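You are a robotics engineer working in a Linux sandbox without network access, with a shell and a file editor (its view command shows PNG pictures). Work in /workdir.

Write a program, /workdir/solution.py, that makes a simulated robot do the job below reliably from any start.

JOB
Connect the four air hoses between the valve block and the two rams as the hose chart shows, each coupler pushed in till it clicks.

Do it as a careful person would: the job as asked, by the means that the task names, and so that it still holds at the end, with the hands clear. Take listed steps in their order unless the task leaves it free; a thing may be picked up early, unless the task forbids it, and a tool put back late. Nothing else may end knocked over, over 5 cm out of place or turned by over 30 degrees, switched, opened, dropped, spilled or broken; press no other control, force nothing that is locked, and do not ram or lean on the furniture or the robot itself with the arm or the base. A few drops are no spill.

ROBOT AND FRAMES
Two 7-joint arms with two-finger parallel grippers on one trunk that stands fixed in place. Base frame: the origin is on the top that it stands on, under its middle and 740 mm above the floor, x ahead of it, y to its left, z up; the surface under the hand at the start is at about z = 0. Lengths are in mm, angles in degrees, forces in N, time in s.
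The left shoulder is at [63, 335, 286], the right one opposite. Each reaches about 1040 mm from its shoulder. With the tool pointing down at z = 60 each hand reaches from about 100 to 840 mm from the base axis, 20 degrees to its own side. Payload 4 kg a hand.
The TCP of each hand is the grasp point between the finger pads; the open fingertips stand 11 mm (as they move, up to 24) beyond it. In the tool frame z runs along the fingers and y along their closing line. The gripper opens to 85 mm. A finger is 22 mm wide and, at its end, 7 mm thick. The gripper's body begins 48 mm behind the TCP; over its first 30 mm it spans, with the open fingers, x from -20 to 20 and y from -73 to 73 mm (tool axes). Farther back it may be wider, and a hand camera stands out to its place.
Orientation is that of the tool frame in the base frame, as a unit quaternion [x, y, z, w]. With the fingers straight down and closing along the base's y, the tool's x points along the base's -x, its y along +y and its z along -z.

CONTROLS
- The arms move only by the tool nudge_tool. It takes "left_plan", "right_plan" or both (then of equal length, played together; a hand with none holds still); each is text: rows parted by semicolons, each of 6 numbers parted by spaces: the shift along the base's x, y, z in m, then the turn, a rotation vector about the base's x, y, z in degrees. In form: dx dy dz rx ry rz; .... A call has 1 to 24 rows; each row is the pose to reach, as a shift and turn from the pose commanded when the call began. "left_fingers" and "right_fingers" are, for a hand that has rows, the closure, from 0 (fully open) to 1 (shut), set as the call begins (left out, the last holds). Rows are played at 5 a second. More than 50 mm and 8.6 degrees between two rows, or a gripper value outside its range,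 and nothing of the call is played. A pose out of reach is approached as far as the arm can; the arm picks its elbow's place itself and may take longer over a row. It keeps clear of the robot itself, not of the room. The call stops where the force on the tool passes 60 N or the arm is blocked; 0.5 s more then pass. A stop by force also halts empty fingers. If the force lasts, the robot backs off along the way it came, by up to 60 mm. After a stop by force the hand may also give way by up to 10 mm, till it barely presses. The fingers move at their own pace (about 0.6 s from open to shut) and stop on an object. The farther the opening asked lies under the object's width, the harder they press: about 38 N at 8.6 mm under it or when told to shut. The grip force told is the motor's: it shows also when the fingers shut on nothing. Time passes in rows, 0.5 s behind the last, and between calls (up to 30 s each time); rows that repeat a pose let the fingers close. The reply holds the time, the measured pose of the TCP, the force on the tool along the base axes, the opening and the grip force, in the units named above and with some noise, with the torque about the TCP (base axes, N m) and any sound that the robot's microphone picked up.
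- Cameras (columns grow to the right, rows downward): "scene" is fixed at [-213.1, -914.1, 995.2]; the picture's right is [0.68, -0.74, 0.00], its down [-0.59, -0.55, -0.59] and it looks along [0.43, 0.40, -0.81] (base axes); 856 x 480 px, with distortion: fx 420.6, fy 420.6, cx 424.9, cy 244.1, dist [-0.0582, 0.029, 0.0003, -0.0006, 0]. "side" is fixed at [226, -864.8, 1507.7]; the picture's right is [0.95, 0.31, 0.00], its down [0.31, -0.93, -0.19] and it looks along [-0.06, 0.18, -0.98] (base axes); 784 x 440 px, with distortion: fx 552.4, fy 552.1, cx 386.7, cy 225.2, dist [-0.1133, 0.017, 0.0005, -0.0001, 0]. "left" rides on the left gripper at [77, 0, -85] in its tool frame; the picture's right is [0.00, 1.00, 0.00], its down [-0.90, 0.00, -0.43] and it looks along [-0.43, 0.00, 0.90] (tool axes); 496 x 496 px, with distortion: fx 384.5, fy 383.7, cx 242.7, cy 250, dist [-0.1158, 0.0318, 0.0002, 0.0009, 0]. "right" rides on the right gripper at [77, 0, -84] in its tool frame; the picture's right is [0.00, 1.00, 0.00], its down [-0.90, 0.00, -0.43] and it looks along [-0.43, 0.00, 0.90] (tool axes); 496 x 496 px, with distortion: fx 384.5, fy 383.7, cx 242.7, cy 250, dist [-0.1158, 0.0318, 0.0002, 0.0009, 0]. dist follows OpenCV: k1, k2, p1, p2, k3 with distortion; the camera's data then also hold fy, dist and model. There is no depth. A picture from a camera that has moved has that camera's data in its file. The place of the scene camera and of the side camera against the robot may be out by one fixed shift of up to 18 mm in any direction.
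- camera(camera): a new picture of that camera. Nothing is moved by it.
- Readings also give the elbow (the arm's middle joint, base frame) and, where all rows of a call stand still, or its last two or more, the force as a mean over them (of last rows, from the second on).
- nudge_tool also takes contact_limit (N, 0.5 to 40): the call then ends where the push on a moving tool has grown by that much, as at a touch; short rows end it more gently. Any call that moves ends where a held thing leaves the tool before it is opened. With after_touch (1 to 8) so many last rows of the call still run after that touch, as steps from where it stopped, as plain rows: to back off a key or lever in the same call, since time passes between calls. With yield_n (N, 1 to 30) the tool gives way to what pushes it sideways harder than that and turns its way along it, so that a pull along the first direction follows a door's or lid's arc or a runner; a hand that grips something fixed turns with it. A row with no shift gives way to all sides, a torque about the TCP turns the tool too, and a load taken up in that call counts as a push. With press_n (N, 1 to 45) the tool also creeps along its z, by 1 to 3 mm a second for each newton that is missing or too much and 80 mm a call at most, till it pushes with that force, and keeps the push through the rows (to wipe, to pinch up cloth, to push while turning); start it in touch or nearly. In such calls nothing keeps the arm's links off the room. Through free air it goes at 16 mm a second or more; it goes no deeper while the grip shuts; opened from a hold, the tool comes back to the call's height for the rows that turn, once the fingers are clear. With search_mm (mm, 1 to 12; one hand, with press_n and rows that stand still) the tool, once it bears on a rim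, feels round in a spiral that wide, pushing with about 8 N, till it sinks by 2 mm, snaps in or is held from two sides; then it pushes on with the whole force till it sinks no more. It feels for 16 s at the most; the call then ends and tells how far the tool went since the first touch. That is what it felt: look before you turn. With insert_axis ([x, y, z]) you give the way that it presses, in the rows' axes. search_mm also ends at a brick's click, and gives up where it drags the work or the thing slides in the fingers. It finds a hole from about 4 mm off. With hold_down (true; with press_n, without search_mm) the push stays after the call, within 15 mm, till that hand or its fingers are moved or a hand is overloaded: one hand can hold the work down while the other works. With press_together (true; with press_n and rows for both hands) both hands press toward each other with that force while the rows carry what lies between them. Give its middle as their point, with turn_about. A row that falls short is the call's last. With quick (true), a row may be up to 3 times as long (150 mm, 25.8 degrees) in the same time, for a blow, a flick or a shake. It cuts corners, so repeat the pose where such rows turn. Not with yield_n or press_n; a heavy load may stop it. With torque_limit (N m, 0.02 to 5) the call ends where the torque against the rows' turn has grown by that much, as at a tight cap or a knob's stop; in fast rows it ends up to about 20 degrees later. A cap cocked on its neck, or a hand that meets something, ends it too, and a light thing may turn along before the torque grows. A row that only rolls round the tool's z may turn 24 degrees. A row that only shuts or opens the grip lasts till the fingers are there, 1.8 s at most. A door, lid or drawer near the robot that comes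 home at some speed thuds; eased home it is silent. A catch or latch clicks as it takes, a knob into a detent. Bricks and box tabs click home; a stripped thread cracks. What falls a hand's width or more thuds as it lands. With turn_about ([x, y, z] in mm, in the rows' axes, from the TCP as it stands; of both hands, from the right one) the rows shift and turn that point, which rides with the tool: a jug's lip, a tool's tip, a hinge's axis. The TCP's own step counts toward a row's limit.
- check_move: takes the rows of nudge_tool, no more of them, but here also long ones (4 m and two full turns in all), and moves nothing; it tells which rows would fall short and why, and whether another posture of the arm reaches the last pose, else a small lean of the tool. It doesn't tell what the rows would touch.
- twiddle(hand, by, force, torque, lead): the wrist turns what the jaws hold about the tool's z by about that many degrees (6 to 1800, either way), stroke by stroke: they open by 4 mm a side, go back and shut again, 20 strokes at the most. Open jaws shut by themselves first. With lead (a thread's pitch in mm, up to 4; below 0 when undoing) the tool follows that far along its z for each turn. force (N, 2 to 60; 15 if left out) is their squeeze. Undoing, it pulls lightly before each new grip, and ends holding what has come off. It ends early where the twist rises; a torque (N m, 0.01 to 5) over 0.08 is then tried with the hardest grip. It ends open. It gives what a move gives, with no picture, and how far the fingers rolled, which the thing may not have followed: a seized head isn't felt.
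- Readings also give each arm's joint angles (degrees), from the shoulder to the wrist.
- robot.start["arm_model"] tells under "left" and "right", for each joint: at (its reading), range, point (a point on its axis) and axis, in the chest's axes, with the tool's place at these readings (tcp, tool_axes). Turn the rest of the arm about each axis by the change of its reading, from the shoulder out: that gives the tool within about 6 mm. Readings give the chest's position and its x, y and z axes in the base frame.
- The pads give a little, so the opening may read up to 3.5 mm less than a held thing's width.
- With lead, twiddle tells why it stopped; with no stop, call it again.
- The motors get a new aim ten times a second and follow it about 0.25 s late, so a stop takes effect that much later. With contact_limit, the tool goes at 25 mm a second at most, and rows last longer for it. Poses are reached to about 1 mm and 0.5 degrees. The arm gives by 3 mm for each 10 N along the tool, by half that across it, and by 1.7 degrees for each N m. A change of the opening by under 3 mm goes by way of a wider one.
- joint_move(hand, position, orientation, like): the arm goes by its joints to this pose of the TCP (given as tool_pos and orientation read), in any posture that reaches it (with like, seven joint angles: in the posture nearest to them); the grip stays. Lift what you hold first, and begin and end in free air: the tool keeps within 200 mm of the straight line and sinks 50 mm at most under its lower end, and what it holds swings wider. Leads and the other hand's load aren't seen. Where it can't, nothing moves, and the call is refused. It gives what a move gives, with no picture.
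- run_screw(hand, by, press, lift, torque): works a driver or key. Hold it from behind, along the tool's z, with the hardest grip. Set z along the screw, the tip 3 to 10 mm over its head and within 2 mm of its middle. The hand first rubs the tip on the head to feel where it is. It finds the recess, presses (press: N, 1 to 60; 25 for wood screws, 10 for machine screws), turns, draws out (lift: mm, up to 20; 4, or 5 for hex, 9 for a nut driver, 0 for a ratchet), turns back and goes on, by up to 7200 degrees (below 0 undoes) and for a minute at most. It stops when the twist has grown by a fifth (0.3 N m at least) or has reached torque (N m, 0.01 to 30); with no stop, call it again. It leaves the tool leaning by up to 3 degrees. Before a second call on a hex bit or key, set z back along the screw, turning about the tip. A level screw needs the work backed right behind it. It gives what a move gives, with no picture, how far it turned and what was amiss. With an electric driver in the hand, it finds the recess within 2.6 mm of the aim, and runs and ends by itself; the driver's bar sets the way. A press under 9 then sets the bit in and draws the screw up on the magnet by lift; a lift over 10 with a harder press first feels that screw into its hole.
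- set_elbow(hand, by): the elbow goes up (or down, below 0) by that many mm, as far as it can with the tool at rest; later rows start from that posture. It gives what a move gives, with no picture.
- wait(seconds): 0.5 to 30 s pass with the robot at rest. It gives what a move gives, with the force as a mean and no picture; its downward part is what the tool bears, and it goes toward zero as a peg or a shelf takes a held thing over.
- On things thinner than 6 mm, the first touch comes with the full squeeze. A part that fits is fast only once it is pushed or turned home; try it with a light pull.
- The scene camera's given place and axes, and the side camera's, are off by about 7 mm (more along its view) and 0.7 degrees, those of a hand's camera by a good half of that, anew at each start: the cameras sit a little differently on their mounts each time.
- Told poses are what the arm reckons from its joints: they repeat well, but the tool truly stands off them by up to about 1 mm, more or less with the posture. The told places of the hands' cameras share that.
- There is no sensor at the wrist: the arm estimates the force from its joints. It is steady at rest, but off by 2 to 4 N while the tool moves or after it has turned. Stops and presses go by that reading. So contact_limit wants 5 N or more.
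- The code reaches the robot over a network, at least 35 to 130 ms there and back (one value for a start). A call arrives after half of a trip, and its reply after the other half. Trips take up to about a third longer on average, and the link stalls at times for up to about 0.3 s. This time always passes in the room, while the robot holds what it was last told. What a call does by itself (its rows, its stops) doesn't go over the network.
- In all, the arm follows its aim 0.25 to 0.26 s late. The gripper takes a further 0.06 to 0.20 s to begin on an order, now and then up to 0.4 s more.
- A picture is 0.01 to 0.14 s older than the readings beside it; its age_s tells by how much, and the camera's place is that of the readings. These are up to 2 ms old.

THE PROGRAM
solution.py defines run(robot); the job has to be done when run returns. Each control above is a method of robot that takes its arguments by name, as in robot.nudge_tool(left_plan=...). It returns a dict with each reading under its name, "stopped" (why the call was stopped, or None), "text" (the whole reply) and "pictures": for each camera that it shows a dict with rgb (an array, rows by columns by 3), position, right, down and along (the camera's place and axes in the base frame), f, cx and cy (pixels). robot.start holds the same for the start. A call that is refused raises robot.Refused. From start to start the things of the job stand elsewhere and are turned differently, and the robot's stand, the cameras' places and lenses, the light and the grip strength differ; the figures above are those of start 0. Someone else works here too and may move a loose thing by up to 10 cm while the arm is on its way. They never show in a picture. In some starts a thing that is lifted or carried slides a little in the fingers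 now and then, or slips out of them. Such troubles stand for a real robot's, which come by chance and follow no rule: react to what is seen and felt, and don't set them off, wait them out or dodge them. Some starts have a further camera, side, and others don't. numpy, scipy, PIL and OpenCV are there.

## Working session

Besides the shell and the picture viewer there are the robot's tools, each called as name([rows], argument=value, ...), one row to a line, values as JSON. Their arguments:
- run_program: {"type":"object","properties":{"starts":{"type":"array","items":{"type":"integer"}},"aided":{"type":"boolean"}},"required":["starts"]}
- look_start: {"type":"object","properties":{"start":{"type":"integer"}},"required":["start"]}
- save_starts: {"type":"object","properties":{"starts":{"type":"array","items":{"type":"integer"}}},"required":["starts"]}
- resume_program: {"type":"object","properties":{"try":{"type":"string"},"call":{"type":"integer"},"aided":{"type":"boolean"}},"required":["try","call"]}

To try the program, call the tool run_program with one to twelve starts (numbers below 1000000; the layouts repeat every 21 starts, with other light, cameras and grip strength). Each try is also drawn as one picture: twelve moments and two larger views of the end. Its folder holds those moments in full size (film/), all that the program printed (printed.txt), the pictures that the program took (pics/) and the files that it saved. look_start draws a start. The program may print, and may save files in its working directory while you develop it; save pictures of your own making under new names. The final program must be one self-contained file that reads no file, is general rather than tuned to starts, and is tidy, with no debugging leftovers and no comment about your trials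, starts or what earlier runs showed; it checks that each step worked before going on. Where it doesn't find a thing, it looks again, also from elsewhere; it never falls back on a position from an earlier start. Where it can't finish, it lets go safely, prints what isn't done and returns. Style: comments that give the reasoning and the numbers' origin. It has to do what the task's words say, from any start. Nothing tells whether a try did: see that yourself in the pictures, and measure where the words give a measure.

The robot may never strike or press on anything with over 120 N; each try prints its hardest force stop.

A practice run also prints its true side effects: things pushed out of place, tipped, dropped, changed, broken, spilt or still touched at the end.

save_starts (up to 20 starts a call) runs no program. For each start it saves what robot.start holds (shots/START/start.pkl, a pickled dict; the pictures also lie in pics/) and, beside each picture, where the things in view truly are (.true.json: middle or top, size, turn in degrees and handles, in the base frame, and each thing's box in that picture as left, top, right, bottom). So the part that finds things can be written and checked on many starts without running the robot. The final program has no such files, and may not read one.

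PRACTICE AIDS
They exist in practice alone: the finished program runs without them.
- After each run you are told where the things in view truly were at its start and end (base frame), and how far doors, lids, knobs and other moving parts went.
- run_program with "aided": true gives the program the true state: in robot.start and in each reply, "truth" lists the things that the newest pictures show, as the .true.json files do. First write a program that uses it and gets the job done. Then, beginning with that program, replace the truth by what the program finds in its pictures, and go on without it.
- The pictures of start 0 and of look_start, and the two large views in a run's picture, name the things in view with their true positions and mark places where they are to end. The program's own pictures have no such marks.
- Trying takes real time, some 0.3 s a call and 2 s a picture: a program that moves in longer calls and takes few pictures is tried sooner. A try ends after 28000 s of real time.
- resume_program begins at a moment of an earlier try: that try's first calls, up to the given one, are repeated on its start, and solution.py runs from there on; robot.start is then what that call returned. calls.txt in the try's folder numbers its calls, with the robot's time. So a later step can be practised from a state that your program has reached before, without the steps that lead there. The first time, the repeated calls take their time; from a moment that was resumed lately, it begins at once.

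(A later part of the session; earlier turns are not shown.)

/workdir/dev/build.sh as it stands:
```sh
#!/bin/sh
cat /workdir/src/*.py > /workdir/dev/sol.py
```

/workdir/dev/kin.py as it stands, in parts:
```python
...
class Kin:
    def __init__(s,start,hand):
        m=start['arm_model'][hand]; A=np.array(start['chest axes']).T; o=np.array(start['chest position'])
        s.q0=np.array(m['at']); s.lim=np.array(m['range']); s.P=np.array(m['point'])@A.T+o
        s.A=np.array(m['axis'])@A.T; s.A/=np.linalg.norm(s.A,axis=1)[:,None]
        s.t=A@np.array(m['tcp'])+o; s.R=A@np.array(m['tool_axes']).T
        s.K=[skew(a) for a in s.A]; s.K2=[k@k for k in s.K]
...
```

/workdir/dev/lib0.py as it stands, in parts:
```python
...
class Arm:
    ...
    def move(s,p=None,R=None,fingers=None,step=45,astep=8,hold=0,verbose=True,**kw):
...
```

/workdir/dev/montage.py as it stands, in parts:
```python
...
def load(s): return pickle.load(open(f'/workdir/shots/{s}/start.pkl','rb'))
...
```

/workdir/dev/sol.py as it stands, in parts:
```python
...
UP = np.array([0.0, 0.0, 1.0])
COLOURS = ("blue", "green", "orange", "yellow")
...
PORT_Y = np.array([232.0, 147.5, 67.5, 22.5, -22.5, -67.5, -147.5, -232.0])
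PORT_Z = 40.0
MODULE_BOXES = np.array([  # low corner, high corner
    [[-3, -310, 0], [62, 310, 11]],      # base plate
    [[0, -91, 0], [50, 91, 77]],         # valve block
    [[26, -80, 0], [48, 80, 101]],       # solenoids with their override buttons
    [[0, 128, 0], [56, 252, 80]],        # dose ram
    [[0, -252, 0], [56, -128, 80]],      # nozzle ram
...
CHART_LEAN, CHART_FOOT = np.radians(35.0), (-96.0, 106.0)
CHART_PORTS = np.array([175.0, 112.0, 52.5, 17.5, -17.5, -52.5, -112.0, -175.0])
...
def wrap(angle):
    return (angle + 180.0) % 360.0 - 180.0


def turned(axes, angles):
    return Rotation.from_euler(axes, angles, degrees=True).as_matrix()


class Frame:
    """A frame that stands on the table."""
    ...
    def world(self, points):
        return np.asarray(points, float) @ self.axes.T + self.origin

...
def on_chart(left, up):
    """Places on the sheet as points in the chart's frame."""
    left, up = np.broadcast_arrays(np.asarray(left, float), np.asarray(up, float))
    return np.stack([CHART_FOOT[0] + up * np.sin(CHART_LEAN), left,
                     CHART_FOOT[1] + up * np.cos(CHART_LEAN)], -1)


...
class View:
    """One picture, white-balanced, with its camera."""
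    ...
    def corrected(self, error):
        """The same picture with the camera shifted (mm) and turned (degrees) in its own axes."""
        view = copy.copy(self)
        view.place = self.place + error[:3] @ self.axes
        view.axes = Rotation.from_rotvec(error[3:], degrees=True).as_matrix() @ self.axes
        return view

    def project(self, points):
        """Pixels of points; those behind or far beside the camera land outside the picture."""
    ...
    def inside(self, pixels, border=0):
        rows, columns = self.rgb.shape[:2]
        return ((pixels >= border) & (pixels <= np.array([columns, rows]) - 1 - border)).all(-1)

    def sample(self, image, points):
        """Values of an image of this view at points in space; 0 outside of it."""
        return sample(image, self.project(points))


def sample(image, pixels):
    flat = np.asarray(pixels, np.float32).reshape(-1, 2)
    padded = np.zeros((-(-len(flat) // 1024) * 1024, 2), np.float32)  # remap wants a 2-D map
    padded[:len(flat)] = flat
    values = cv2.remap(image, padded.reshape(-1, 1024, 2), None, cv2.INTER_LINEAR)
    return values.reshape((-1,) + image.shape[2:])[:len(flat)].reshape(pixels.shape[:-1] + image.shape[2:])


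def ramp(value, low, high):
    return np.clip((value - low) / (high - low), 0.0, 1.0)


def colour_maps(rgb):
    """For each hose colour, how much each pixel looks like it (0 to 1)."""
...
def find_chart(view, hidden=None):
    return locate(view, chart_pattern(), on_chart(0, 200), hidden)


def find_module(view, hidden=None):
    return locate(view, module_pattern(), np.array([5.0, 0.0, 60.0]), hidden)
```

View /workdir/view/a.png

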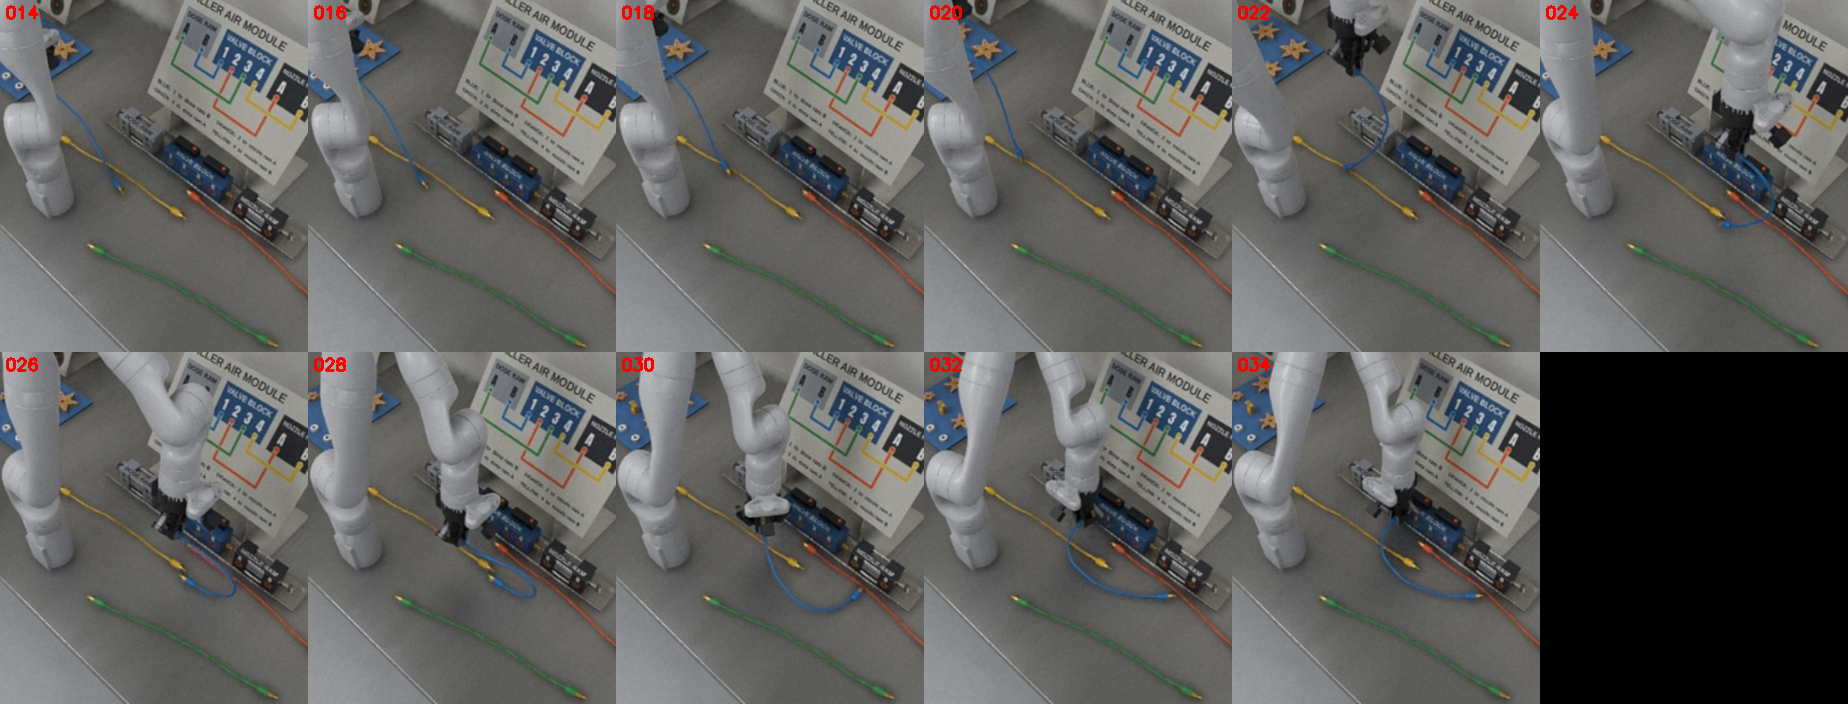

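```bash
cd /workdir; cat > src/40_kin.py <<'E'
# ------------------------------------------------------------------ the arm's postures

# A hand pose is (x, y, z, yaw, pitch, roll).  x, y, z is the grip point, where the axis of a held
# coupler runs between the pads: the nearly shut fingertips stand 23.5 mm beyond the TCP, and a
# coupler of 8 mm radius lies on the table, so it is held by their last 7 mm.  yaw is the way the
# coupler points and the hand camera looks; pitch > 0 points the fingers that way too; roll turns
# the hand about the coupler.
GRIP_DEPTH = 17.0
FINGERS_DOWN = np.diag([-1.0, 1.0, -1.0])

# Balls (x, y, z, radius; tool axes) that cover the nearly shut gripper, its camera and the wrist,
# as seen from the other hand.
HAND_BALLS = np.array(
    [[0, side * y, z, r] for side in (1, -1)
     for y, z, r in ((16, 10, 11), (20, -12, 14), (28, -32, 16), (40, -55, 20), (49, -76, 21))]
    + [[0, 0, -68, 20], [-41, 0, -106, 24], [78, 0, -103, 27], [60, 25, -153, 24], [60, -25, -153, 24]]
    + [[0, 0, z, r] for z, r in ((-118, 40), (-155, 40), (-195, 40), (-235, 42), (-275, 46))], float)
LINK_RADIUS = 50.0
# The trunk's post and its leaning pole (two ends and a radius each), from the pictures.
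POST = [((0, 0, 0), (0, 0, 120), 48), ((20, 0, 120), (-110, 0, 120), 32), ((-20, 0, 130), (-420, 0, 900), 25)]


def tool_axes(poses):
    poses = np.asarray(poses, float)
    return turned("ZXY", poses[..., [3, 5, 4]] * [1, 1, -1]) @ FINGERS_DOWN


def tool_place(poses):
    return np.asarray(poses, float)[..., :3] - GRIP_DEPTH * tool_axes(poses)[..., 2]


def pose_of(place, axes):
    yaw, roll, pitch = Rotation.from_matrix(axes @ FINGERS_DOWN).as_euler("ZXY", degrees=True)
    return np.r_[place + GRIP_DEPTH * axes[:, 2], yaw, -pitch, roll]


def backed_off(pose, distance):
    """The pose drawn back along the fingers."""
    return np.r_[pose[:3] - distance * tool_axes(pose)[:, 2], pose[3:]]


def densify(waypoints):
    """Poses at most 25 mm and 7 degrees apart along a path, and which of them are its waypoints."""
    poses, marks = [np.asarray(waypoints[0], float)], [0]
    for goal in np.asarray(waypoints[1:], float):
        step = goal - poses[-1]
        count = int(np.ceil(max(np.linalg.norm(step[:3]) / 25, np.abs(step[3:]).max() / 7, 1)))
        poses.extend(np.linspace(poses[-1], goal, count + 1)[1:])
        marks.append(len(poses) - 1)
    return np.array(poses), marks


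def spin(axis, angles):
    """Rotation matrices about y (axis 1) or z (axis 2) for an array of angles."""
    cos, sin = np.cos(np.radians(angles)), np.sin(np.radians(angles))
    i, j = (axis + 1) % 3, (axis + 2) % 3
    matrices = np.zeros(np.shape(angles) + (3, 3))
    matrices[..., axis, axis] = 1
    matrices[..., i, i] = matrices[..., j, j] = cos
    matrices[..., i, j], matrices[..., j, i] = -sin, sin
    return matrices


def zyz_angles(matrices):
    """Both triples of joint angles with which a roll-pitch-roll joint makes these rotations."""
    first = np.degrees(np.stack([np.arctan2(matrices[..., 1, 2], matrices[..., 0, 2]),
                                 np.arccos(np.clip(matrices[..., 2, 2], -1, 1)),
                                 np.arctan2(matrices[..., 2, 1], -matrices[..., 2, 0])], -1))
    return first, wrap(first * [1, -1, 1] + [180, 0, 180])


def unit(vectors):
    return vectors / (np.linalg.norm(vectors, axis=-1, keepdims=True) + 1e-9)


def segment_distance(points, a, b):
    a, b = np.asarray(a, float), np.asarray(b, float)
    along = ((points - a) * (b - a)).sum(-1) / ((b - a) ** 2).sum(-1)
    return np.linalg.norm(points - a - np.clip(along, 0, 1)[..., None] * (b - a), axis=-1)


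def box_distance(points, boxes):
    outside = np.maximum(boxes[:, 0] - points[..., None, :], points[..., None, :] - boxes[:, 1])
    return np.linalg.norm(np.maximum(outside, 0), axis=-1).min(-1)


class Body:
    """An arm as shoulder, elbow and wrist, and what it has to keep clear of.

    The real joints are offset by up to 13 mm, which is left out: the postures found here only
    tell joint_move which of its own to take.
    """

    SWIVELS = np.radians(np.arange(-84, 85, 6))  # of the elbow, from straight up

    def __init__(self, start, hand):
        model = start["arm_model"][hand]
        points, axes, now = (np.array(model[key], float) for key in ("point", "axis", "at"))
        chest = np.array(start["chest position"], float)
        self.shoulder = np.r_[points[0, :2], points[1, 2]] @ np.array(start["chest axes"]) + chest
        self.upper, self.fore = np.linalg.norm(points[3] - points[1]), np.linalg.norm(points[5] - points[3])
        self.wrist = np.linalg.norm(np.array(model["tcp"]) - points[5])
        # The two arms count their rolling joints in opposite senses.
        links = [UP, points[3] - points[1], points[5] - points[3], np.array(model["tcp"]) - points[5]]
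        self.signs = np.ones(7)
        self.signs[::2] = [np.sign(axis @ link) for axis, link in zip(axes[::2], links)]
        self.limits = np.array(model["range"], float)
        self.limits += np.array([[7, -7]] * 3 + [[22, -3]] + [[7, -7]] * 3)  # room for the left-out offsets
        self.module = None
        self.rods = list(POST)

    def chain(self, joints):
        """Elbow, wrist, TCP and tool axes of postures."""
        a = np.moveaxis(np.asarray(joints, float) * self.signs, -1, 0)
        upper = spin(2, a[0]) @ spin(1, a[1]) @ spin(2, a[2])
        fore = upper @ spin(1, a[3])
        tool = fore @ spin(2, a[4]) @ spin(1, a[5]) @ spin(2, a[6] + 180)
        elbow = self.shoulder + self.upper * upper[..., 2]
        wrist = elbow + self.fore * fore[..., 2]
        return elbow, wrist, wrist + self.wrist * tool[..., 2], tool

    def as_rods(self, joints):
        """This arm as an obstacle for the other one."""
        elbow, wrist, place, _ = self.chain(joints)
        return [(self.shoulder * [1, 1, 0], self.shoulder, LINK_RADIUS), (self.shoulder, elbow, LINK_RADIUS + 15),
                (elbow, wrist, LINK_RADIUS + 15), (wrist, place, 110)]

    def room_around(self, centres, radii, spare):
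        """How far balls stay from all that is fixed; the module may be neared up to `spare`."""
        room = np.min([segment_distance(centres, a, b) - r for a, b, r in self.rods], 0) - 15
        if self.module is None:
            return (np.minimum(room, centres[..., 2] - 200) - radii).min(-1)
        local = self.module.local(centres)
        x, y, z = np.moveaxis(local, -1, 0)
        # The chart stands 70 mm or more behind the port face and up to 100 mm aside; a wall is behind it.
        over_sheet = (62 - x) * np.cos(CHART_LEAN) + (z - CHART_FOOT[1]) * np.sin(CHART_LEAN)
        chart = np.max([62 - x, over_sheet, np.abs(y) - 310, z - 365], 0) - 10 - spare
        # Beyond the hoses' area stand other things, none of them higher than the chart.
        unknown = np.maximum(np.minimum(680 - np.abs(y), x + 560), z - 365)
        module = box_distance(local, MODULE_BOXES) - spare
        return (np.min([room, chart, 320 - x, unknown, module], 0) - radii).min(-1)

    def hand_room(self, place, tool, spare):
        centres = place[..., None, :] + HAND_BALLS[:, :3] @ np.swapaxes(tool, -1, -2)
        column = segment_distance(centres, self.shoulder * [1, 1, 0], self.shoulder) - LINK_RADIUS - 15
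        return np.minimum(self.room_around(centres, HAND_BALLS[:, 3], spare), (column - HAND_BALLS[:, 3]).min(-1))

    def arm_room(self, elbow, wrist, place, tool):
        fractions = np.array([[0.0], [0.33], [0.66], [1.0]])
        links = np.concatenate([elbow[..., None, :] + fractions * (end - elbow)[..., None, :]
                                for end in (wrist, (self.shoulder + elbow) / 2)], -2)
        hand = place[..., None, :] + HAND_BALLS[:, :3] @ np.swapaxes(tool, -1, -2)
        own = segment_distance(hand, self.shoulder, elbow[..., None, :]) - HAND_BALLS[:, 3] - LINK_RADIUS - 12
        room = np.minimum(self.room_around(links, LINK_RADIUS, 20), links[..., 2].min(-1) - 190)
        return np.minimum(room, own.min(-1))

    def reachable(self, poses, spare=1.0):
        """A quick first test of poses: the wrist within the elbow's range, the hand clear."""
        tool, place = tool_axes(poses), tool_place(poses)
        span = np.linalg.norm(place - self.wrist * tool[..., 2] - self.shoulder, axis=-1)
        far, near = np.sqrt(self.upper ** 2 + self.fore ** 2
                            + 2 * self.upper * self.fore * np.cos(np.radians(self.limits[3])))
        return (span > near) & (span < far) & (self.hand_room(place, tool, spare) > 0)

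    def postures(self, poses):
        """For each pose all postures (elbow swivels x shoulder and wrist branches) and their strain."""
        tool, place = tool_axes(poses), tool_place(poses)
        wrist = place - self.wrist * tool[..., 2]
        span = np.linalg.norm(wrist - self.shoulder, axis=-1)[:, None, None]
        line = (wrist - self.shoulder)[:, None] / span
        high = unit(UP - line * line[..., 2:])
        out = np.cos(self.SWIVELS)[:, None] * high + np.sin(self.SWIVELS)[:, None] * np.cross(line, high)
        along = (span ** 2 + self.upper ** 2 - self.fore ** 2) / (2 * span)
        elbow = self.shoulder + along * line + np.sqrt(np.maximum(self.upper ** 2 - along ** 2, 1)) * out
        z, fore = unit(elbow - self.shoulder), unit(wrist[:, None] - elbow)
        y = unit(np.cross(z, fore))
        upper = np.stack([np.cross(y, z), y, z], -1)
        bend = np.degrees(np.arccos(np.clip((z * fore).sum(-1), -1, 1)))
        rest = np.swapaxes(upper @ spin(1, bend), -1, -2) @ tool[:, None] @ spin(2, 180.0)
        joints = np.concatenate([np.concatenate([shoulder, bend[..., None], hand], -1)
                                 for shoulder in zyz_angles(upper) for hand in zyz_angles(rest)], 1) * self.signs
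        room = self.arm_room(*np.broadcast_arrays(elbow, wrist[:, None], place[:, None]), tool[:, None])
        slack = np.minimum(joints - self.limits[:, 0], self.limits[:, 1] - joints)
        # Straight moves near a joint's end or with a straight wrist make the robot swing its elbow.
        strain = (np.tile(self.SWIVELS ** 2 + ramp(-room, -40, 0) ** 2, 4)
                  + (ramp(-slack[..., [0, 2, 4, 6]], -25, 0) ** 2).sum(-1)
                  + 3 * ramp(-np.abs(joints[..., 5]), -22, -8) ** 2)
        return joints, np.where((slack.min(-1) > 0) & (np.tile(room, 4) > 0), strain, np.inf)

    def plan(self, waypoints, joints_now, from_here=False, spare=1.0):
        """The least strained run of postures along a path (dynamic programming).

        Gives (cost, poses, postures, indices of the waypoints) or None.  With from_here the run
        has to begin at the present posture; else the way to its beginning only adds to the cost.
        """
        poses, marks = densify(waypoints)
        if not self.reachable(poses[1:] if from_here else poses, spare).all():
            return None
        joints, strain = self.postures(poses)
        if from_here:
            joints[0], strain[0] = joints_now, np.r_[0.0, np.full(strain.shape[1] - 1, np.inf)]
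        states = [np.flatnonzero(np.isfinite(row)) for row in strain]
        if min(map(len, states)) == 0:
            return None
        cost = strain[0, states[0]] + np.abs(joints[0, states[0]] - joints_now).sum(-1) / 40
        parents = []
        for k in range(1, len(poses)):
            step = np.abs(joints[k, states[k], None] - joints[k - 1, states[k - 1]])
            total = np.where(step.max(-1) < 28, cost + (step ** 2).sum(-1) / 900, np.inf)
            parents.append(total.argmin(1))
            cost = total.min(1) + strain[k, states[k]] * (1.0 if k in marks else 0.15)
            if not np.isfinite(cost).any():
                return None
        chosen = [int(cost.argmin())]
        for parent in reversed(parents):
            chosen.insert(0, parent[chosen[0]])
        return float(cost.min()), poses, np.array([joints[k, states[k][i]] for k, i in enumerate(chosen)]), marks

    def sweep_is_free(self, a, b):
        """Whether the empty hand can go straight through joint space from one posture to the other."""
        run = np.linspace(a, b, int(np.abs(b - a).max() / 4) + 3)
        elbow, wrist, place, tool = self.chain(run)
        # Keep 25 mm from the module and above the hoses' bows, except as close as the ends are.
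        room = np.min([self.hand_room(place, tool, 25.0), self.arm_room(elbow, wrist, place, tool),
                       place[:, 2] - 105], 0)
        fraction = np.linspace(0, 1, len(run))
        allowed = np.minimum(room[0], 0) * ramp(-fraction, -0.4, -0.1) + np.minimum(room[-1], 0) * ramp(fraction, 0.6, 0.9)
        return bool((room >= allowed - 1).all())

    def route(self, a, b):
        """Postures to pass on a free way from a to b, b included; None if none is found."""
        if self.sweep_is_free(a, b):
            return [b]
        random = np.random.default_rng(0)
        for count, spread in ((1, 12), (1, 30), (2, 25), (2, 45), (3, 45)):
            fractions = np.sort(random.uniform(0.1, 0.9, (150, count, 1)), 1)
            # Leaning the shoulder back and opening the elbow lifts the hand, which is what mostly helps.
            detours = random.normal([0, -0.6, 0, -0.6, 0, 0, 0], [1, 0.7, 0.7, 0.7, 0.4, 0.6, 0.3], (150, count, 7))
            vias = np.clip(a + fractions * (b - a) + spread * detours, *self.limits.T)
            ways = sorted(([a, *via, b] for via in vias), key=lambda way: np.abs(np.diff(way, axis=0)).max(1).sum())
            for way in ways:
                if all(self.sweep_is_free(p, q) for p, q in zip(way, way[1:])):
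                    return way[1:]
        return None

    def strays(self, a, b, poses=None):
        """How far (mm, degrees) the tool leaves these poses, or else its straight line, on a joint move."""
        _, _, place, tool = self.chain(np.linspace(a, b, 12 if poses is None else len(poses)))
        if poses is None:
            sink = min(place[0, 2], place[-1, 2]) - place[:, 2].min()
            return max(segment_distance(place, place[0], place[-1] + 1e-3).max(), 4 * sink), 0.0
        turn = Rotation.from_matrix(tool @ np.swapaxes(tool_axes(poses), -1, -2)).magnitude()
        return np.linalg.norm(place - tool_place(poses), axis=1)[1:].max(), np.degrees(turn[1:].max())


E
cat > src/50_arm.py <<'E'
# ------------------------------------------------------------------ driving an arm

class Setback(Exception):
    """A step did not work; the job goes on from a fresh look."""


class Arm:
    """One arm of the robot: its moves, its readings and its camera."""

    def __init__(self, robot, hand):
        self.robot, self.hand = robot, hand
        self.body = Body(robot.start, hand)
        self.camera_error = np.zeros(6)
        self.heard = ""
        self.take(robot.start)
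        self.aim = self.pose

    def take(self, reply):
        def read(name):
            return np.array(reply[f"{self.hand}_{name}"], float)

        self.pose = pose_of(read("tool_pos"), Rotation.from_quat(read("orientation")).as_matrix())
        self.joints, self.force, self.width = read("joint angles"), read("contact_force"), float(read("width"))
        self.stopped = reply["stopped"]
        self.heard += " ".join(line for line in reply["text"].splitlines() if line.startswith("heard"))
        if self.stopped:
            self.aim = self.pose  # a stop makes the measured pose the commanded one

    def look(self, calibrated=True):
        view = View(self.robot.camera(camera=self.hand)["pictures"][self.hand])
        return view.corrected(self.camera_error) if calibrated else view

    def line(self, goal, speed=200.0, opening=None, rest=0, **options):
        """Move straight to a pose at a speed (mm/s) and stay there for `rest` rows."""
        if opening is not None:
            options[f"{self.hand}_fingers"] = float(1 - opening / 85)
        while True:
            shift = tool_place(goal) - tool_place(self.aim)
            turn = Rotation.from_matrix(tool_axes(goal) @ tool_axes(self.aim).T).as_rotvec(degrees=True)
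            count = int(np.ceil(max(np.linalg.norm(shift) / (speed / 5), np.linalg.norm(turn) / 7, 1)))
            fractions = np.minimum(np.arange(1, count + rest + 1) / count, 1)[:24]
            rows = fractions[:, None] * np.r_[shift / 1000, turn]
            self.aim = pose_of(tool_place(self.aim) + fractions[-1] * shift,
                               Rotation.from_rotvec(rows[-1, 3:], degrees=True).as_matrix() @ tool_axes(self.aim))
            plan = "; ".join(" ".join(f"{value:.5f}" for value in row) for row in rows)
            self.take(self.robot.nudge_tool(**{f"{self.hand}_plan": plan}, **options))
            if self.stopped or fractions[-1] == 1:
                return not self.stopped

    def set_fingers(self, opening):
        # Four rows and the pause after them outlast the gripper's delay and its stroke.
        self.line(self.aim, opening=opening, rest=3)

    def swing(self, joints, pose=None):
        """One joint move to a posture, ending exactly at `pose` if that is given."""
        if pose is None:
            pose = pose_of(*self.body.chain(joints)[2:])
        try:
            reply = self.robot.joint_move(hand=self.hand, position=tool_place(pose).tolist(), like=joints.tolist(),
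                                          orientation=Rotation.from_matrix(tool_axes(pose)).as_quat().tolist())
        except self.robot.Refused as refusal:
            raise Setback(f"a move was refused ({refusal})") from None
        self.aim = np.array(pose, float)
        self.take(reply)
        if self.stopped:
            raise Setback(f"a move was stopped ({self.stopped})")

    def travel(self, joints, pose=None):
        """Take the empty hand through free air to a posture."""
        way = self.body.route(self.joints, joints)
        if way is None:
            raise Setback("no free way was found")
        here = self.joints
        while way:
            # joint_move refuses a swing of 200 mm from the straight line or a dip of 50 mm.
            if self.body.strays(here, way[0])[0] > 150:
                way.insert(0, (here + way[0]) / 2)
            else:
                here = way.pop(0)
                self.swing(here, None if way else pose)

    def visit(self, choices):
        """Go to the first of these poses that the arm can take; False if there is none."""
        for pose in choices:
            plan = self.body.plan([pose], self.joints, spare=25.0)
            if plan is not None:
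                self.travel(plan[2][0], pose)
                return True
        return False

    def follow(self, poses, postures):
        """Go along planned postures in as few joint moves as keep near the path."""
        at = 0
        while at < len(poses) - 1:
            goal = at + 1
            while goal < len(poses) - 1:
                off, turn = self.body.strays(postures[at], postures[goal + 1], poses[at:goal + 2])
                # High up, there is nothing to touch.
                if off > 12 + 28 * ramp(poses[at:goal + 2, 2].min(), 120, 300) or turn > 12:
                    break
                goal += 1
            self.swing(postures[goal], poses[goal])
            at = goal


E
cat > src/30_ports.py <<'E'
# ------------------------------------------------------------------ ports and chart, exactly

def port_places(module):
    return module.world(np.c_[np.zeros(8), PORT_Y, np.full(8, PORT_Z)])


def see_port(view, module, port, reach):
    """The pixel of a free port's hole, sought within `reach` mm of where it should be, or None.

    Seen square on, a port is a black hole of 7 mm in a brass hexagon of 19 mm.
    """
    centre = port_places(module)[port]
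    sight = unit(view.place - centre)
    if -sight @ module.axes[:, 0] < 0.3 or not view.inside(view.project(centre), 14):
        return None
    step = 0.4
    ticks = np.arange(-round((reach + 15) / step), round((reach + 15) / step) + 1) * step
    left, up = np.meshgrid(ticks, ticks)
    points = centre + left[..., None] * module.axes[:, 1] + up[..., None] * UP
    logs = np.log(view.sample(view.rgb, points) + 15)
    red, warm = logs[..., 0], logs[..., 0] - logs[..., 2]
    radius = np.hypot(*np.meshgrid(*[np.arange(-35, 36) * step] * 2))

    def ring(image, inner, outer):
        kernel = (ramp(radius, inner - 0.3, inner + 0.3) * ramp(-radius, -outer - 0.3, -outer + 0.3)).astype(np.float32)
        return cv2.filter2D(image, -1, kernel / kernel.sum())

    hole = ring(red, 4.6, 8.0) - ring(red, -1, 2.8)
    brass = ring(warm, 5.0, 8.5) - ring(warm, 11.5, 13.5)
    score = np.where(np.hypot(left, up) <= reach, np.minimum(hole, 1.6 * brass), -1)
    row, column = np.unravel_index(score.argmax(), score.shape)
    if score[row, column] < 0.4:
        return None
    # The hole's own edge gives the centre, whatever the brass happens to mirror.
    window = np.hypot(left - left[row, column], up - up[row, column])
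    dark, light = np.percentile(red[window < 3], 25), np.percentile(red[(window > 4.6) & (window < 8)], 20)
    weight = ramp(-red, -(0.35 * dark + 0.65 * light), -(0.65 * dark + 0.35 * light) + 1e-3) * (window < 5.2)
    if light < dark + 0.25 or not 18 < weight.sum() * step ** 2 < 62:
        return None
    return view.project((points * weight[..., None]).sum((0, 1)) / weight.sum())


def fit_module(views, sightings, module):
    """The module's frame and the hand camera's mounting error that explain the ports' pixels.

    sightings are (index of the view, port, pixel).  Also gives each sighting's miss in pixels.
    """
    def misses(x):
        places = port_places(Frame(*x[:3]))
        pixels = [view.corrected(x[3:]).project(places) for view in views]
        return np.array([pixels[index][port] - pixel for index, port, pixel in sightings])

    # The camera's given place is good to about 4 mm and 0.4 degrees, a sighting to 0.7 pixels.
    fit = least_squares(lambda x: np.r_[misses(x).ravel() / 0.7, x[3:6] / 4, x[6:] / 0.4],
                        np.r_[module.origin[:2], module.yaw, np.zeros(6)], loss="soft_l1", f_scale=1.5)
    return Frame(*fit.x[:3]), fit.x[3:], np.linalg.norm(misses(fit.x), axis=1)


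def read_chart(view, chart):
    """For each colour its two ports, left one first, from the lines under the chart's ports; or None."""
    maps = np.dstack([colour_maps(view.rgb)[name] for name in COLOURS])
    # Each line runs straight down for 30 mm below the panels before it turns.
    shifts = np.array(list(itertools.product(np.arange(-8, 8.1, 2), np.arange(-8, 8.1, 4), (0.97, 1, 1.03))))
    left = CHART_PORTS[:, None] * shifts[:, None, None, 2] + shifts[:, None, None, 0]
    up = np.linspace(134, 148, 6) + shifts[:, None, None, 1]
    stems = view.sample(maps, chart.world(on_chart(left, up))).mean(2)
    ranked = np.sort(stems, -1)
    clarity = (ranked[..., -1] - ranked[..., -2]).min(1)
    names = stems[clarity.argmax()].argmax(1)
    pairs = {name: tuple(int(port) for port in np.flatnonzero(names == index)) for index, name in enumerate(COLOURS)}
    # Every hose has to join one port of the valve block to one of a ram.
    sound = all(len(pair) == 2 and sum(2 <= port <= 5 for port in pair) == 1 for pair in pairs.values())
    return pairs if sound and clarity.max() > 0.4 else None


E
dev/build.sh; cat > dev/t5.py <<'E'
import sys,time,pickle; sys.path.insert(0,'/workdir/dev')
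from sol import *; from montage import load
np.set_printoptions(precision=2,suppress=True,linewidth=170)
d=load(0)
class R: start=d
for h in ('left','right'):
    a=Arm(R,h); b=a.body; print(b.shoulder,b.upper,b.fore,b.wrist,b.signs); e,w,p,t=b.chain(a.joints); print(p,tool_place(a.pose),e,pose_of(p,t),a.pose)
b.module=Frame(319.5,-550,0.5)
t0=time.time(); pl=b.plan([[233,-587,100,-87,0,0],[233,-587,8,-87,0,0],[233,-587,100,-87,0,0],[270,-700,80,0,0,0],[299,-700,40,0,0,0]],a.joints); print(time.time()-t0,pl[0]); print(pl[2][pl[3]])
print(np.abs(b.chain(pl[2])[2]-tool_place(pl[1])).max())
t0=time.time(); print(np.array(b.route(a.joints,np.array([-20.0, 21.7, 46.6, 128.4, 154.6, -38.8, -2.6]))),time.time()-t0)
S=pickle.load(open('/workdir/runs/003_start0/shots.pkl','rb')); V=[View(s[0]) for s in S]
print([(f[0].origin,f[0].yaw,f[1]) for f in [find_module(V[0])]])
m=Frame(317,-548,0); sg=[(i,k,px) for i,v in enumerate(V) for k in range(8) for px in [see_port(v,m,k,12)] if px is not None]
m,err,miss=fit_module(V,sg,m); print(m.origin,m.yaw,err); print([(i,k,round(e,1)) for (i,k,_),e in zip(sg,miss)])
for s in range(26):
    for cam in ('scene','side'):
        v=View(load(s)['pictures'][cam]); c,sc=find_chart(v); r=read_chart(v,c)
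        print(s,cam,round(sc,2),'None' if r is None else 'ok' if r=={'blue':(1,2),'green':(0,4),'orange':(3,6),'yellow':(5,7)} else r,end='; ')
E
python3 dev/t5.py
```

```text
[ 60.33 329.88 285.7 ] 420.8145078297562 314.3888356796405 309.50051696241155 [-1.  1.  1.  1.  1.  1.  1.]
[546.19 -13.43 312.16] [543.5 -13.7 313.9] [301.91 184.15 597.93] [546.23 -13.44 295.16  -0.02   0.14  -0.03] [543.53 -13.7  296.9   -0.11   0.11   0.  ]
[  60.07 -330.12  285.7 ] 420.84845253368815 314.3453037664154 309.5004038769578 [ 1.  1. -1.  1. -1.  1. -1.]
[ 396.17 -582.3   339.13] [ 400.4 -583.6  337.6] [ 167.12 -371.    690.65] [ 396.18 -582.3   322.13    0.06    0.04    0.02] [ 400.43 -583.6   320.6    -0.      0.11    0.  ]
0.06596565246582031 10.959094479037145
[[  -6.66   34.71   70.01  127.27  -44.93   49.26 -161.14]
 [ -18.47   45.73   54.18  132.18  -67.89   38.81 -142.03]
 [  -6.66   34.71   70.01  127.27  -44.93   49.26 -161.14]
 [ -38.93   34.85   31.35  107.7   -25.14   44.4   -95.97]
 [ -38.37   40.27   28.05  106.58  -28.13   40.14  -97.27]]
1.3530723208532436e-07
[[-20.   21.7  46.6 128.4 154.6 -38.8  -2.6]] 0.002254962921142578
[(array([ 315.11, -550.54,    0.  ]), 1.5200000000000002, 0.7586269881901783)]
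[ 319.13 -549.85    0.  ] 0.044668393351021275 [-0.66  5.32 -0.1  -0.07  0.23 -0.37]
[(0, 2, np.float64(0.2)), (0, 3, np.float64(0.5)), (1, 1, np.float64(0.4)), (1, 2, np.float64(0.4)), (1, 3, np.float64(0.1)), (1, 4, np.float64(0.2)), (1, 5, np.float64(0.3)), (2, 2, np.float64(0.2)), (2, 3, np.float64(0.1)), (2, 4, np.float64(0.2)), (2, 5, np.float64(0.4)), (2, 6, np.float64(0.2)), (3, 5, np.float64(0.5)), (3, 6, np.float64(1.2)), (3, 7, np.float64(0.4)), (4, 5, np.float64(7.8)), (4, 6, np.float64(1.0)), (5, 2, np.float64(0.4)), (5, 3, np.float64(0.3)), (5, 4, np.float64(0.2)), (5, 5, np.float64(0.1)), (5, 6, np.float64(0.6)), (6, 1, np.float64(1.1)), (7, 0, np.float64(0.7)), (7, 1, np.float64(0.9)), (8, 3, np.float64(0.6)), (8, 4, np.float64(0.7)), (8, 5, np.float64(0.3))]
0 scene 0.55 None; 0 side 0.72 None; 1 scene 0.84 None; 1 side 0.83 ok; 2 scene 0.83 None; 2 side 0.84 ok; 3 scene 0.56 None; 3 side 0.53 None; 4 scene 0.81 None; 4 side 0.83 ok; 5 scene 0.84 None; 5 side 0.82 ok; 6 scene 0.58 None; 6 side 0.61 None; 7 scene 0.86 None; 7 side 0.83 ok; 8 scene 0.85 None; 8 side 0.84 None; 9 scene 0.63 None; 9 side 0.82 None; 10 scene 0.54 None; 10 side 0.57 None; 11 scene 0.7 None; 11 side 0.59 None; 12 scene 0.75 None; 12 side 0.65 None; 13 scene 0.63 None; 13 side 0.45 None; 14 scene 0.7 None; 14 side 0.58 None; 15 scene 0.62 None; 15 side 0.57 None; 16 scene 0.74 None; 16 side 0.8 None; 17 scene 0.84 ok; 17 side 0.82 None; 18 scene 0.85 None; 18 side 0.83 None; 19 scene 0.64 None; 19 side 0.49 None; 20 scene 0.52 None; 20 side 0.58 None; 21 scene 0.61 None; 21 side 0.52 None; 22 scene 0.67 None; 22 side 0.82 None; 23 scene 0.77 None; 23 side 0.81 None; 24 scene 0.57 None; 24 side 0.54 None; 25 scene 0.74 None; 25 side 0.59 None; 
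```

```bash
cd /workdir; ls; ls src dev runs; wc -l src/*; cat dev/build.sh; cat src/00_head.py src/10_view.py
```

```text
dev
pics
runs
shots
solution.py
src
start0
view
dev:
__pycache__
build.sh
camu.py
grid.py
kin.py
lib0.py
montage.py
sol.py
t1.py
t2.py
t3.py
t4.py
t5.py
truth.py

runs:
003_start0
004_start0
005_start0
006_start0
007_start0
008_start0
009_start0
010_start0

src:
00_head.py
10_view.py
20_find.py
30_ports.py
40_kin.py
50_arm.py
   85 src/00_head.py
   88 src/10_view.py
  113 src/20_find.py
   75 src/30_ports.py
  255 src/40_kin.py
  105 src/50_arm.py
  721 total
#!/bin/sh
cat /workdir/src/*.py > /workdir/dev/sol.py
"""Connect the four air hoses of the filler air module as its hose chart shows.

The arm nearest to the module does the job; the other one is parked.  The
program finds the chart and the module, reads which colour belongs to which
port, measures the ports with the hand camera (which calibrates that camera as
well) and then plugs in one coupler after the other: look, grip from above,
carry, aim by the camera, push till it clicks, and try it with a light pull.

Lengths are in mm, angles in degrees, forces in N.  The table top is z = 0.
"""
import copy
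import itertools

import cv2
import numpy as np
from scipy import ndimage
from scipy.optimize import least_squares, minimize
from scipy.spatial import cKDTree
from scipy.spatial.transform import Rotation

UP = np.array([0.0, 0.0, 1.0])
COLOURS = ("blue", "green", "orange", "yellow")

# The module, triangulated with the hand camera.  Its frame has the origin on the table under the
# middle of the port face, x into that face, y to the left along it.
PORT_NAMES = ("dose ram A", "dose ram B", "valve 1", "valve 2", "valve 3", "valve 4",
              "nozzle ram A", "nozzle ram B")
PORT_Y = np.array([232.0, 147.5, 67.5, 22.5, -22.5, -67.5, -147.5, -232.0])
PORT_Z = 40.0
MODULE_BOXES = np.array([  # low corner, high corner
    [[-3, -310, 0], [62, 310, 11]],      # base plate
    [[0, -91, 0], [50, 91, 77]],         # valve block
    [[26, -80, 0], [48, 80, 101]],       # solenoids with their override buttons
    [[0, 128, 0], [56, 252, 80]],        # dose ram
    [[0, -252, 0], [56, -128, 80]],      # nozzle ram
    [[15, -285, 0], [42, 285, 56]],      # piston rods and nuts
], float)

# The chart is an A3 sheet on a stand.  Its frame has the origin on the table under the middle of
# the stand; places on the sheet are (to the left of its middle, up from its lower edge).
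CHART_LEAN, CHART_FOOT = np.radians(35.0), (-96.0, 106.0)
CHART_PORTS = np.array([175.0, 112.0, 52.5, 17.5, -17.5, -52.5, -112.0, -175.0])


# ------------------------------------------------------------------ geometry

def heading(yaw):
    """The level unit vector that points along this yaw."""
    a = np.radians(yaw)
    return np.array([np.cos(a), np.sin(a), 0.0])


def yaw_of(vector):
    return float(np.degrees(np.arctan2(vector[1], vector[0])))


def wrap(angle):
    return (angle + 180.0) % 360.0 - 180.0


def turned(axes, angles):
    return Rotation.from_euler(axes, angles, degrees=True).as_matrix()


class Frame:
    """A frame that stands on the table."""

    def __init__(self, x, y, yaw):
        self.origin, self.yaw = np.array([x, y, 0.0]), float(yaw)
        self.axes = turned("z", yaw)

    def world(self, points):
        return np.asarray(points, float) @ self.axes.T + self.origin

    def local(self, points):
        return (np.asarray(points, float) - self.origin) @ self.axes


def on_chart(left, up):
    """Places on the sheet as points in the chart's frame."""
    left, up = np.broadcast_arrays(np.asarray(left, float), np.asarray(up, float))
    return np.stack([CHART_FOOT[0] + up * np.sin(CHART_LEAN), left,
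                     CHART_FOOT[1] + up * np.cos(CHART_LEAN)], -1)


# ------------------------------------------------------------------ pictures

class View:
    """One picture, white-balanced, with its camera."""

    def __init__(self, picture):
        self.place = np.array(picture["position"], float)
        u, _, vt = np.linalg.svd(np.array([picture[k] for k in ("right", "down", "along")], float))
        self.axes = u @ vt
        self.lens = np.array([[picture["f"], 0, picture["cx"]],
                              [0, picture.get("fy", picture["f"]), picture["cy"]], [0, 0, 1.0]])
        self.dist = np.array(picture.get("dist", np.zeros(5)), float)
        self.rgb = self.balanced(np.asarray(picture["rgb"], np.float32))

    @staticmethod
    def balanced(rgb):
        """Most of any picture is grey steel, wall or floor, so its commonest tint is the cast."""
        pixels = rgb[::4, ::4].reshape(-1, 3)
        usable = (pixels.min(1) > 35) & (pixels.max(1) < 245)
        if usable.sum() < 200:
            return rgb
        tint = np.log(pixels[usable] / pixels[usable][:, 1:2])
        cast = np.zeros(3)
        for width in (0.5, 0.2, 0.1):
            near = np.abs(tint - cast).max(1) < width
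            if near.any():
                cast = np.median(tint[near], 0)
        return rgb * np.exp(cast.mean() - cast).astype(np.float32)

    def corrected(self, error):
        """The same picture with the camera shifted (mm) and turned (degrees) in its own axes."""
        view = copy.copy(self)
        view.place = self.place + error[:3] @ self.axes
        view.axes = Rotation.from_rotvec(error[3:], degrees=True).as_matrix() @ self.axes
        return view

    def project(self, points):
        """Pixels of points; those behind or far beside the camera land outside the picture."""
        p = (np.asarray(points, float) - self.place) @ self.axes.T
        depth = np.maximum(p[..., 2], 1e-3)
        x, y = np.clip(p[..., 0] / depth, -3, 3), np.clip(p[..., 1] / depth, -3, 3)
        r = np.minimum(x * x + y * y, 2.0)
        k1, k2, p1, p2, k3 = self.dist
        gain = 1 + r * (k1 + r * (k2 + r * k3))
        return np.stack([
            self.lens[0, 0] * (x * gain + 2 * p1 * x * y + p2 * (r + 2 * x * x)) + self.lens[0, 2],
            self.lens[1, 1] * (y * gain + 2 * p2 * x * y + p1 * (r + 2 * y * y)) + self.lens[1, 2]], -1)

    def rays(self, pixels):
        pixels = np.asarray(pixels, float)
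        flat = cv2.undistortPoints(pixels.reshape(-1, 1, 2), self.lens, self.dist).reshape(-1, 2)
        return (np.c_[flat, np.ones(len(flat))] @ self.axes).reshape(pixels.shape[:-1] + (3,))

    def at_height(self, pixels, z):
        rays = self.rays(pixels)
        return self.place + rays * ((z - self.place[2]) / rays[..., 2:])

    def inside(self, pixels, border=0):
        rows, columns = self.rgb.shape[:2]
        return ((pixels >= border) & (pixels <= np.array([columns, rows]) - 1 - border)).all(-1)

    def sample(self, image, points):
        """Values of an image of this view at points in space; 0 outside of it."""
        return sample(image, self.project(points))


def sample(image, pixels):
    flat = np.asarray(pixels, np.float32).reshape(-1, 2)
    padded = np.zeros((-(-len(flat) // 1024) * 1024, 2), np.float32)  # remap wants a 2-D map
    padded[:len(flat)] = flat
    values = cv2.remap(image, padded.reshape(-1, 1024, 2), None, cv2.INTER_LINEAR)
    return values.reshape((-1,) + image.shape[2:])[:len(flat)].reshape(pixels.shape[:-1] + image.shape[2:])


def ramp(value, low, high):
    return np.clip((value - low) / (high - low), 0.0, 1.0)


def colour_maps(rgb):
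    """For each hose colour, how much each pixel looks like it (0 to 1)."""
    hue, saturation, value = cv2.split(cv2.cvtColor(rgb / 255.0, cv2.COLOR_RGB2HSV))
    vivid = ramp(saturation, 0.3, 0.5) * ramp(value, 0.08, 0.16)
    # Middle and half width of each plastic's hue, as the hand cameras show it.
    hues = {"blue": (207, 22), "green": (128, 38), "orange": (14, 16), "yellow": (46, 14)}
    return {name: vivid * ramp(width - np.abs(wrap(hue - middle)), -3, 3)
            for name, (middle, width) in hues.items()}
```

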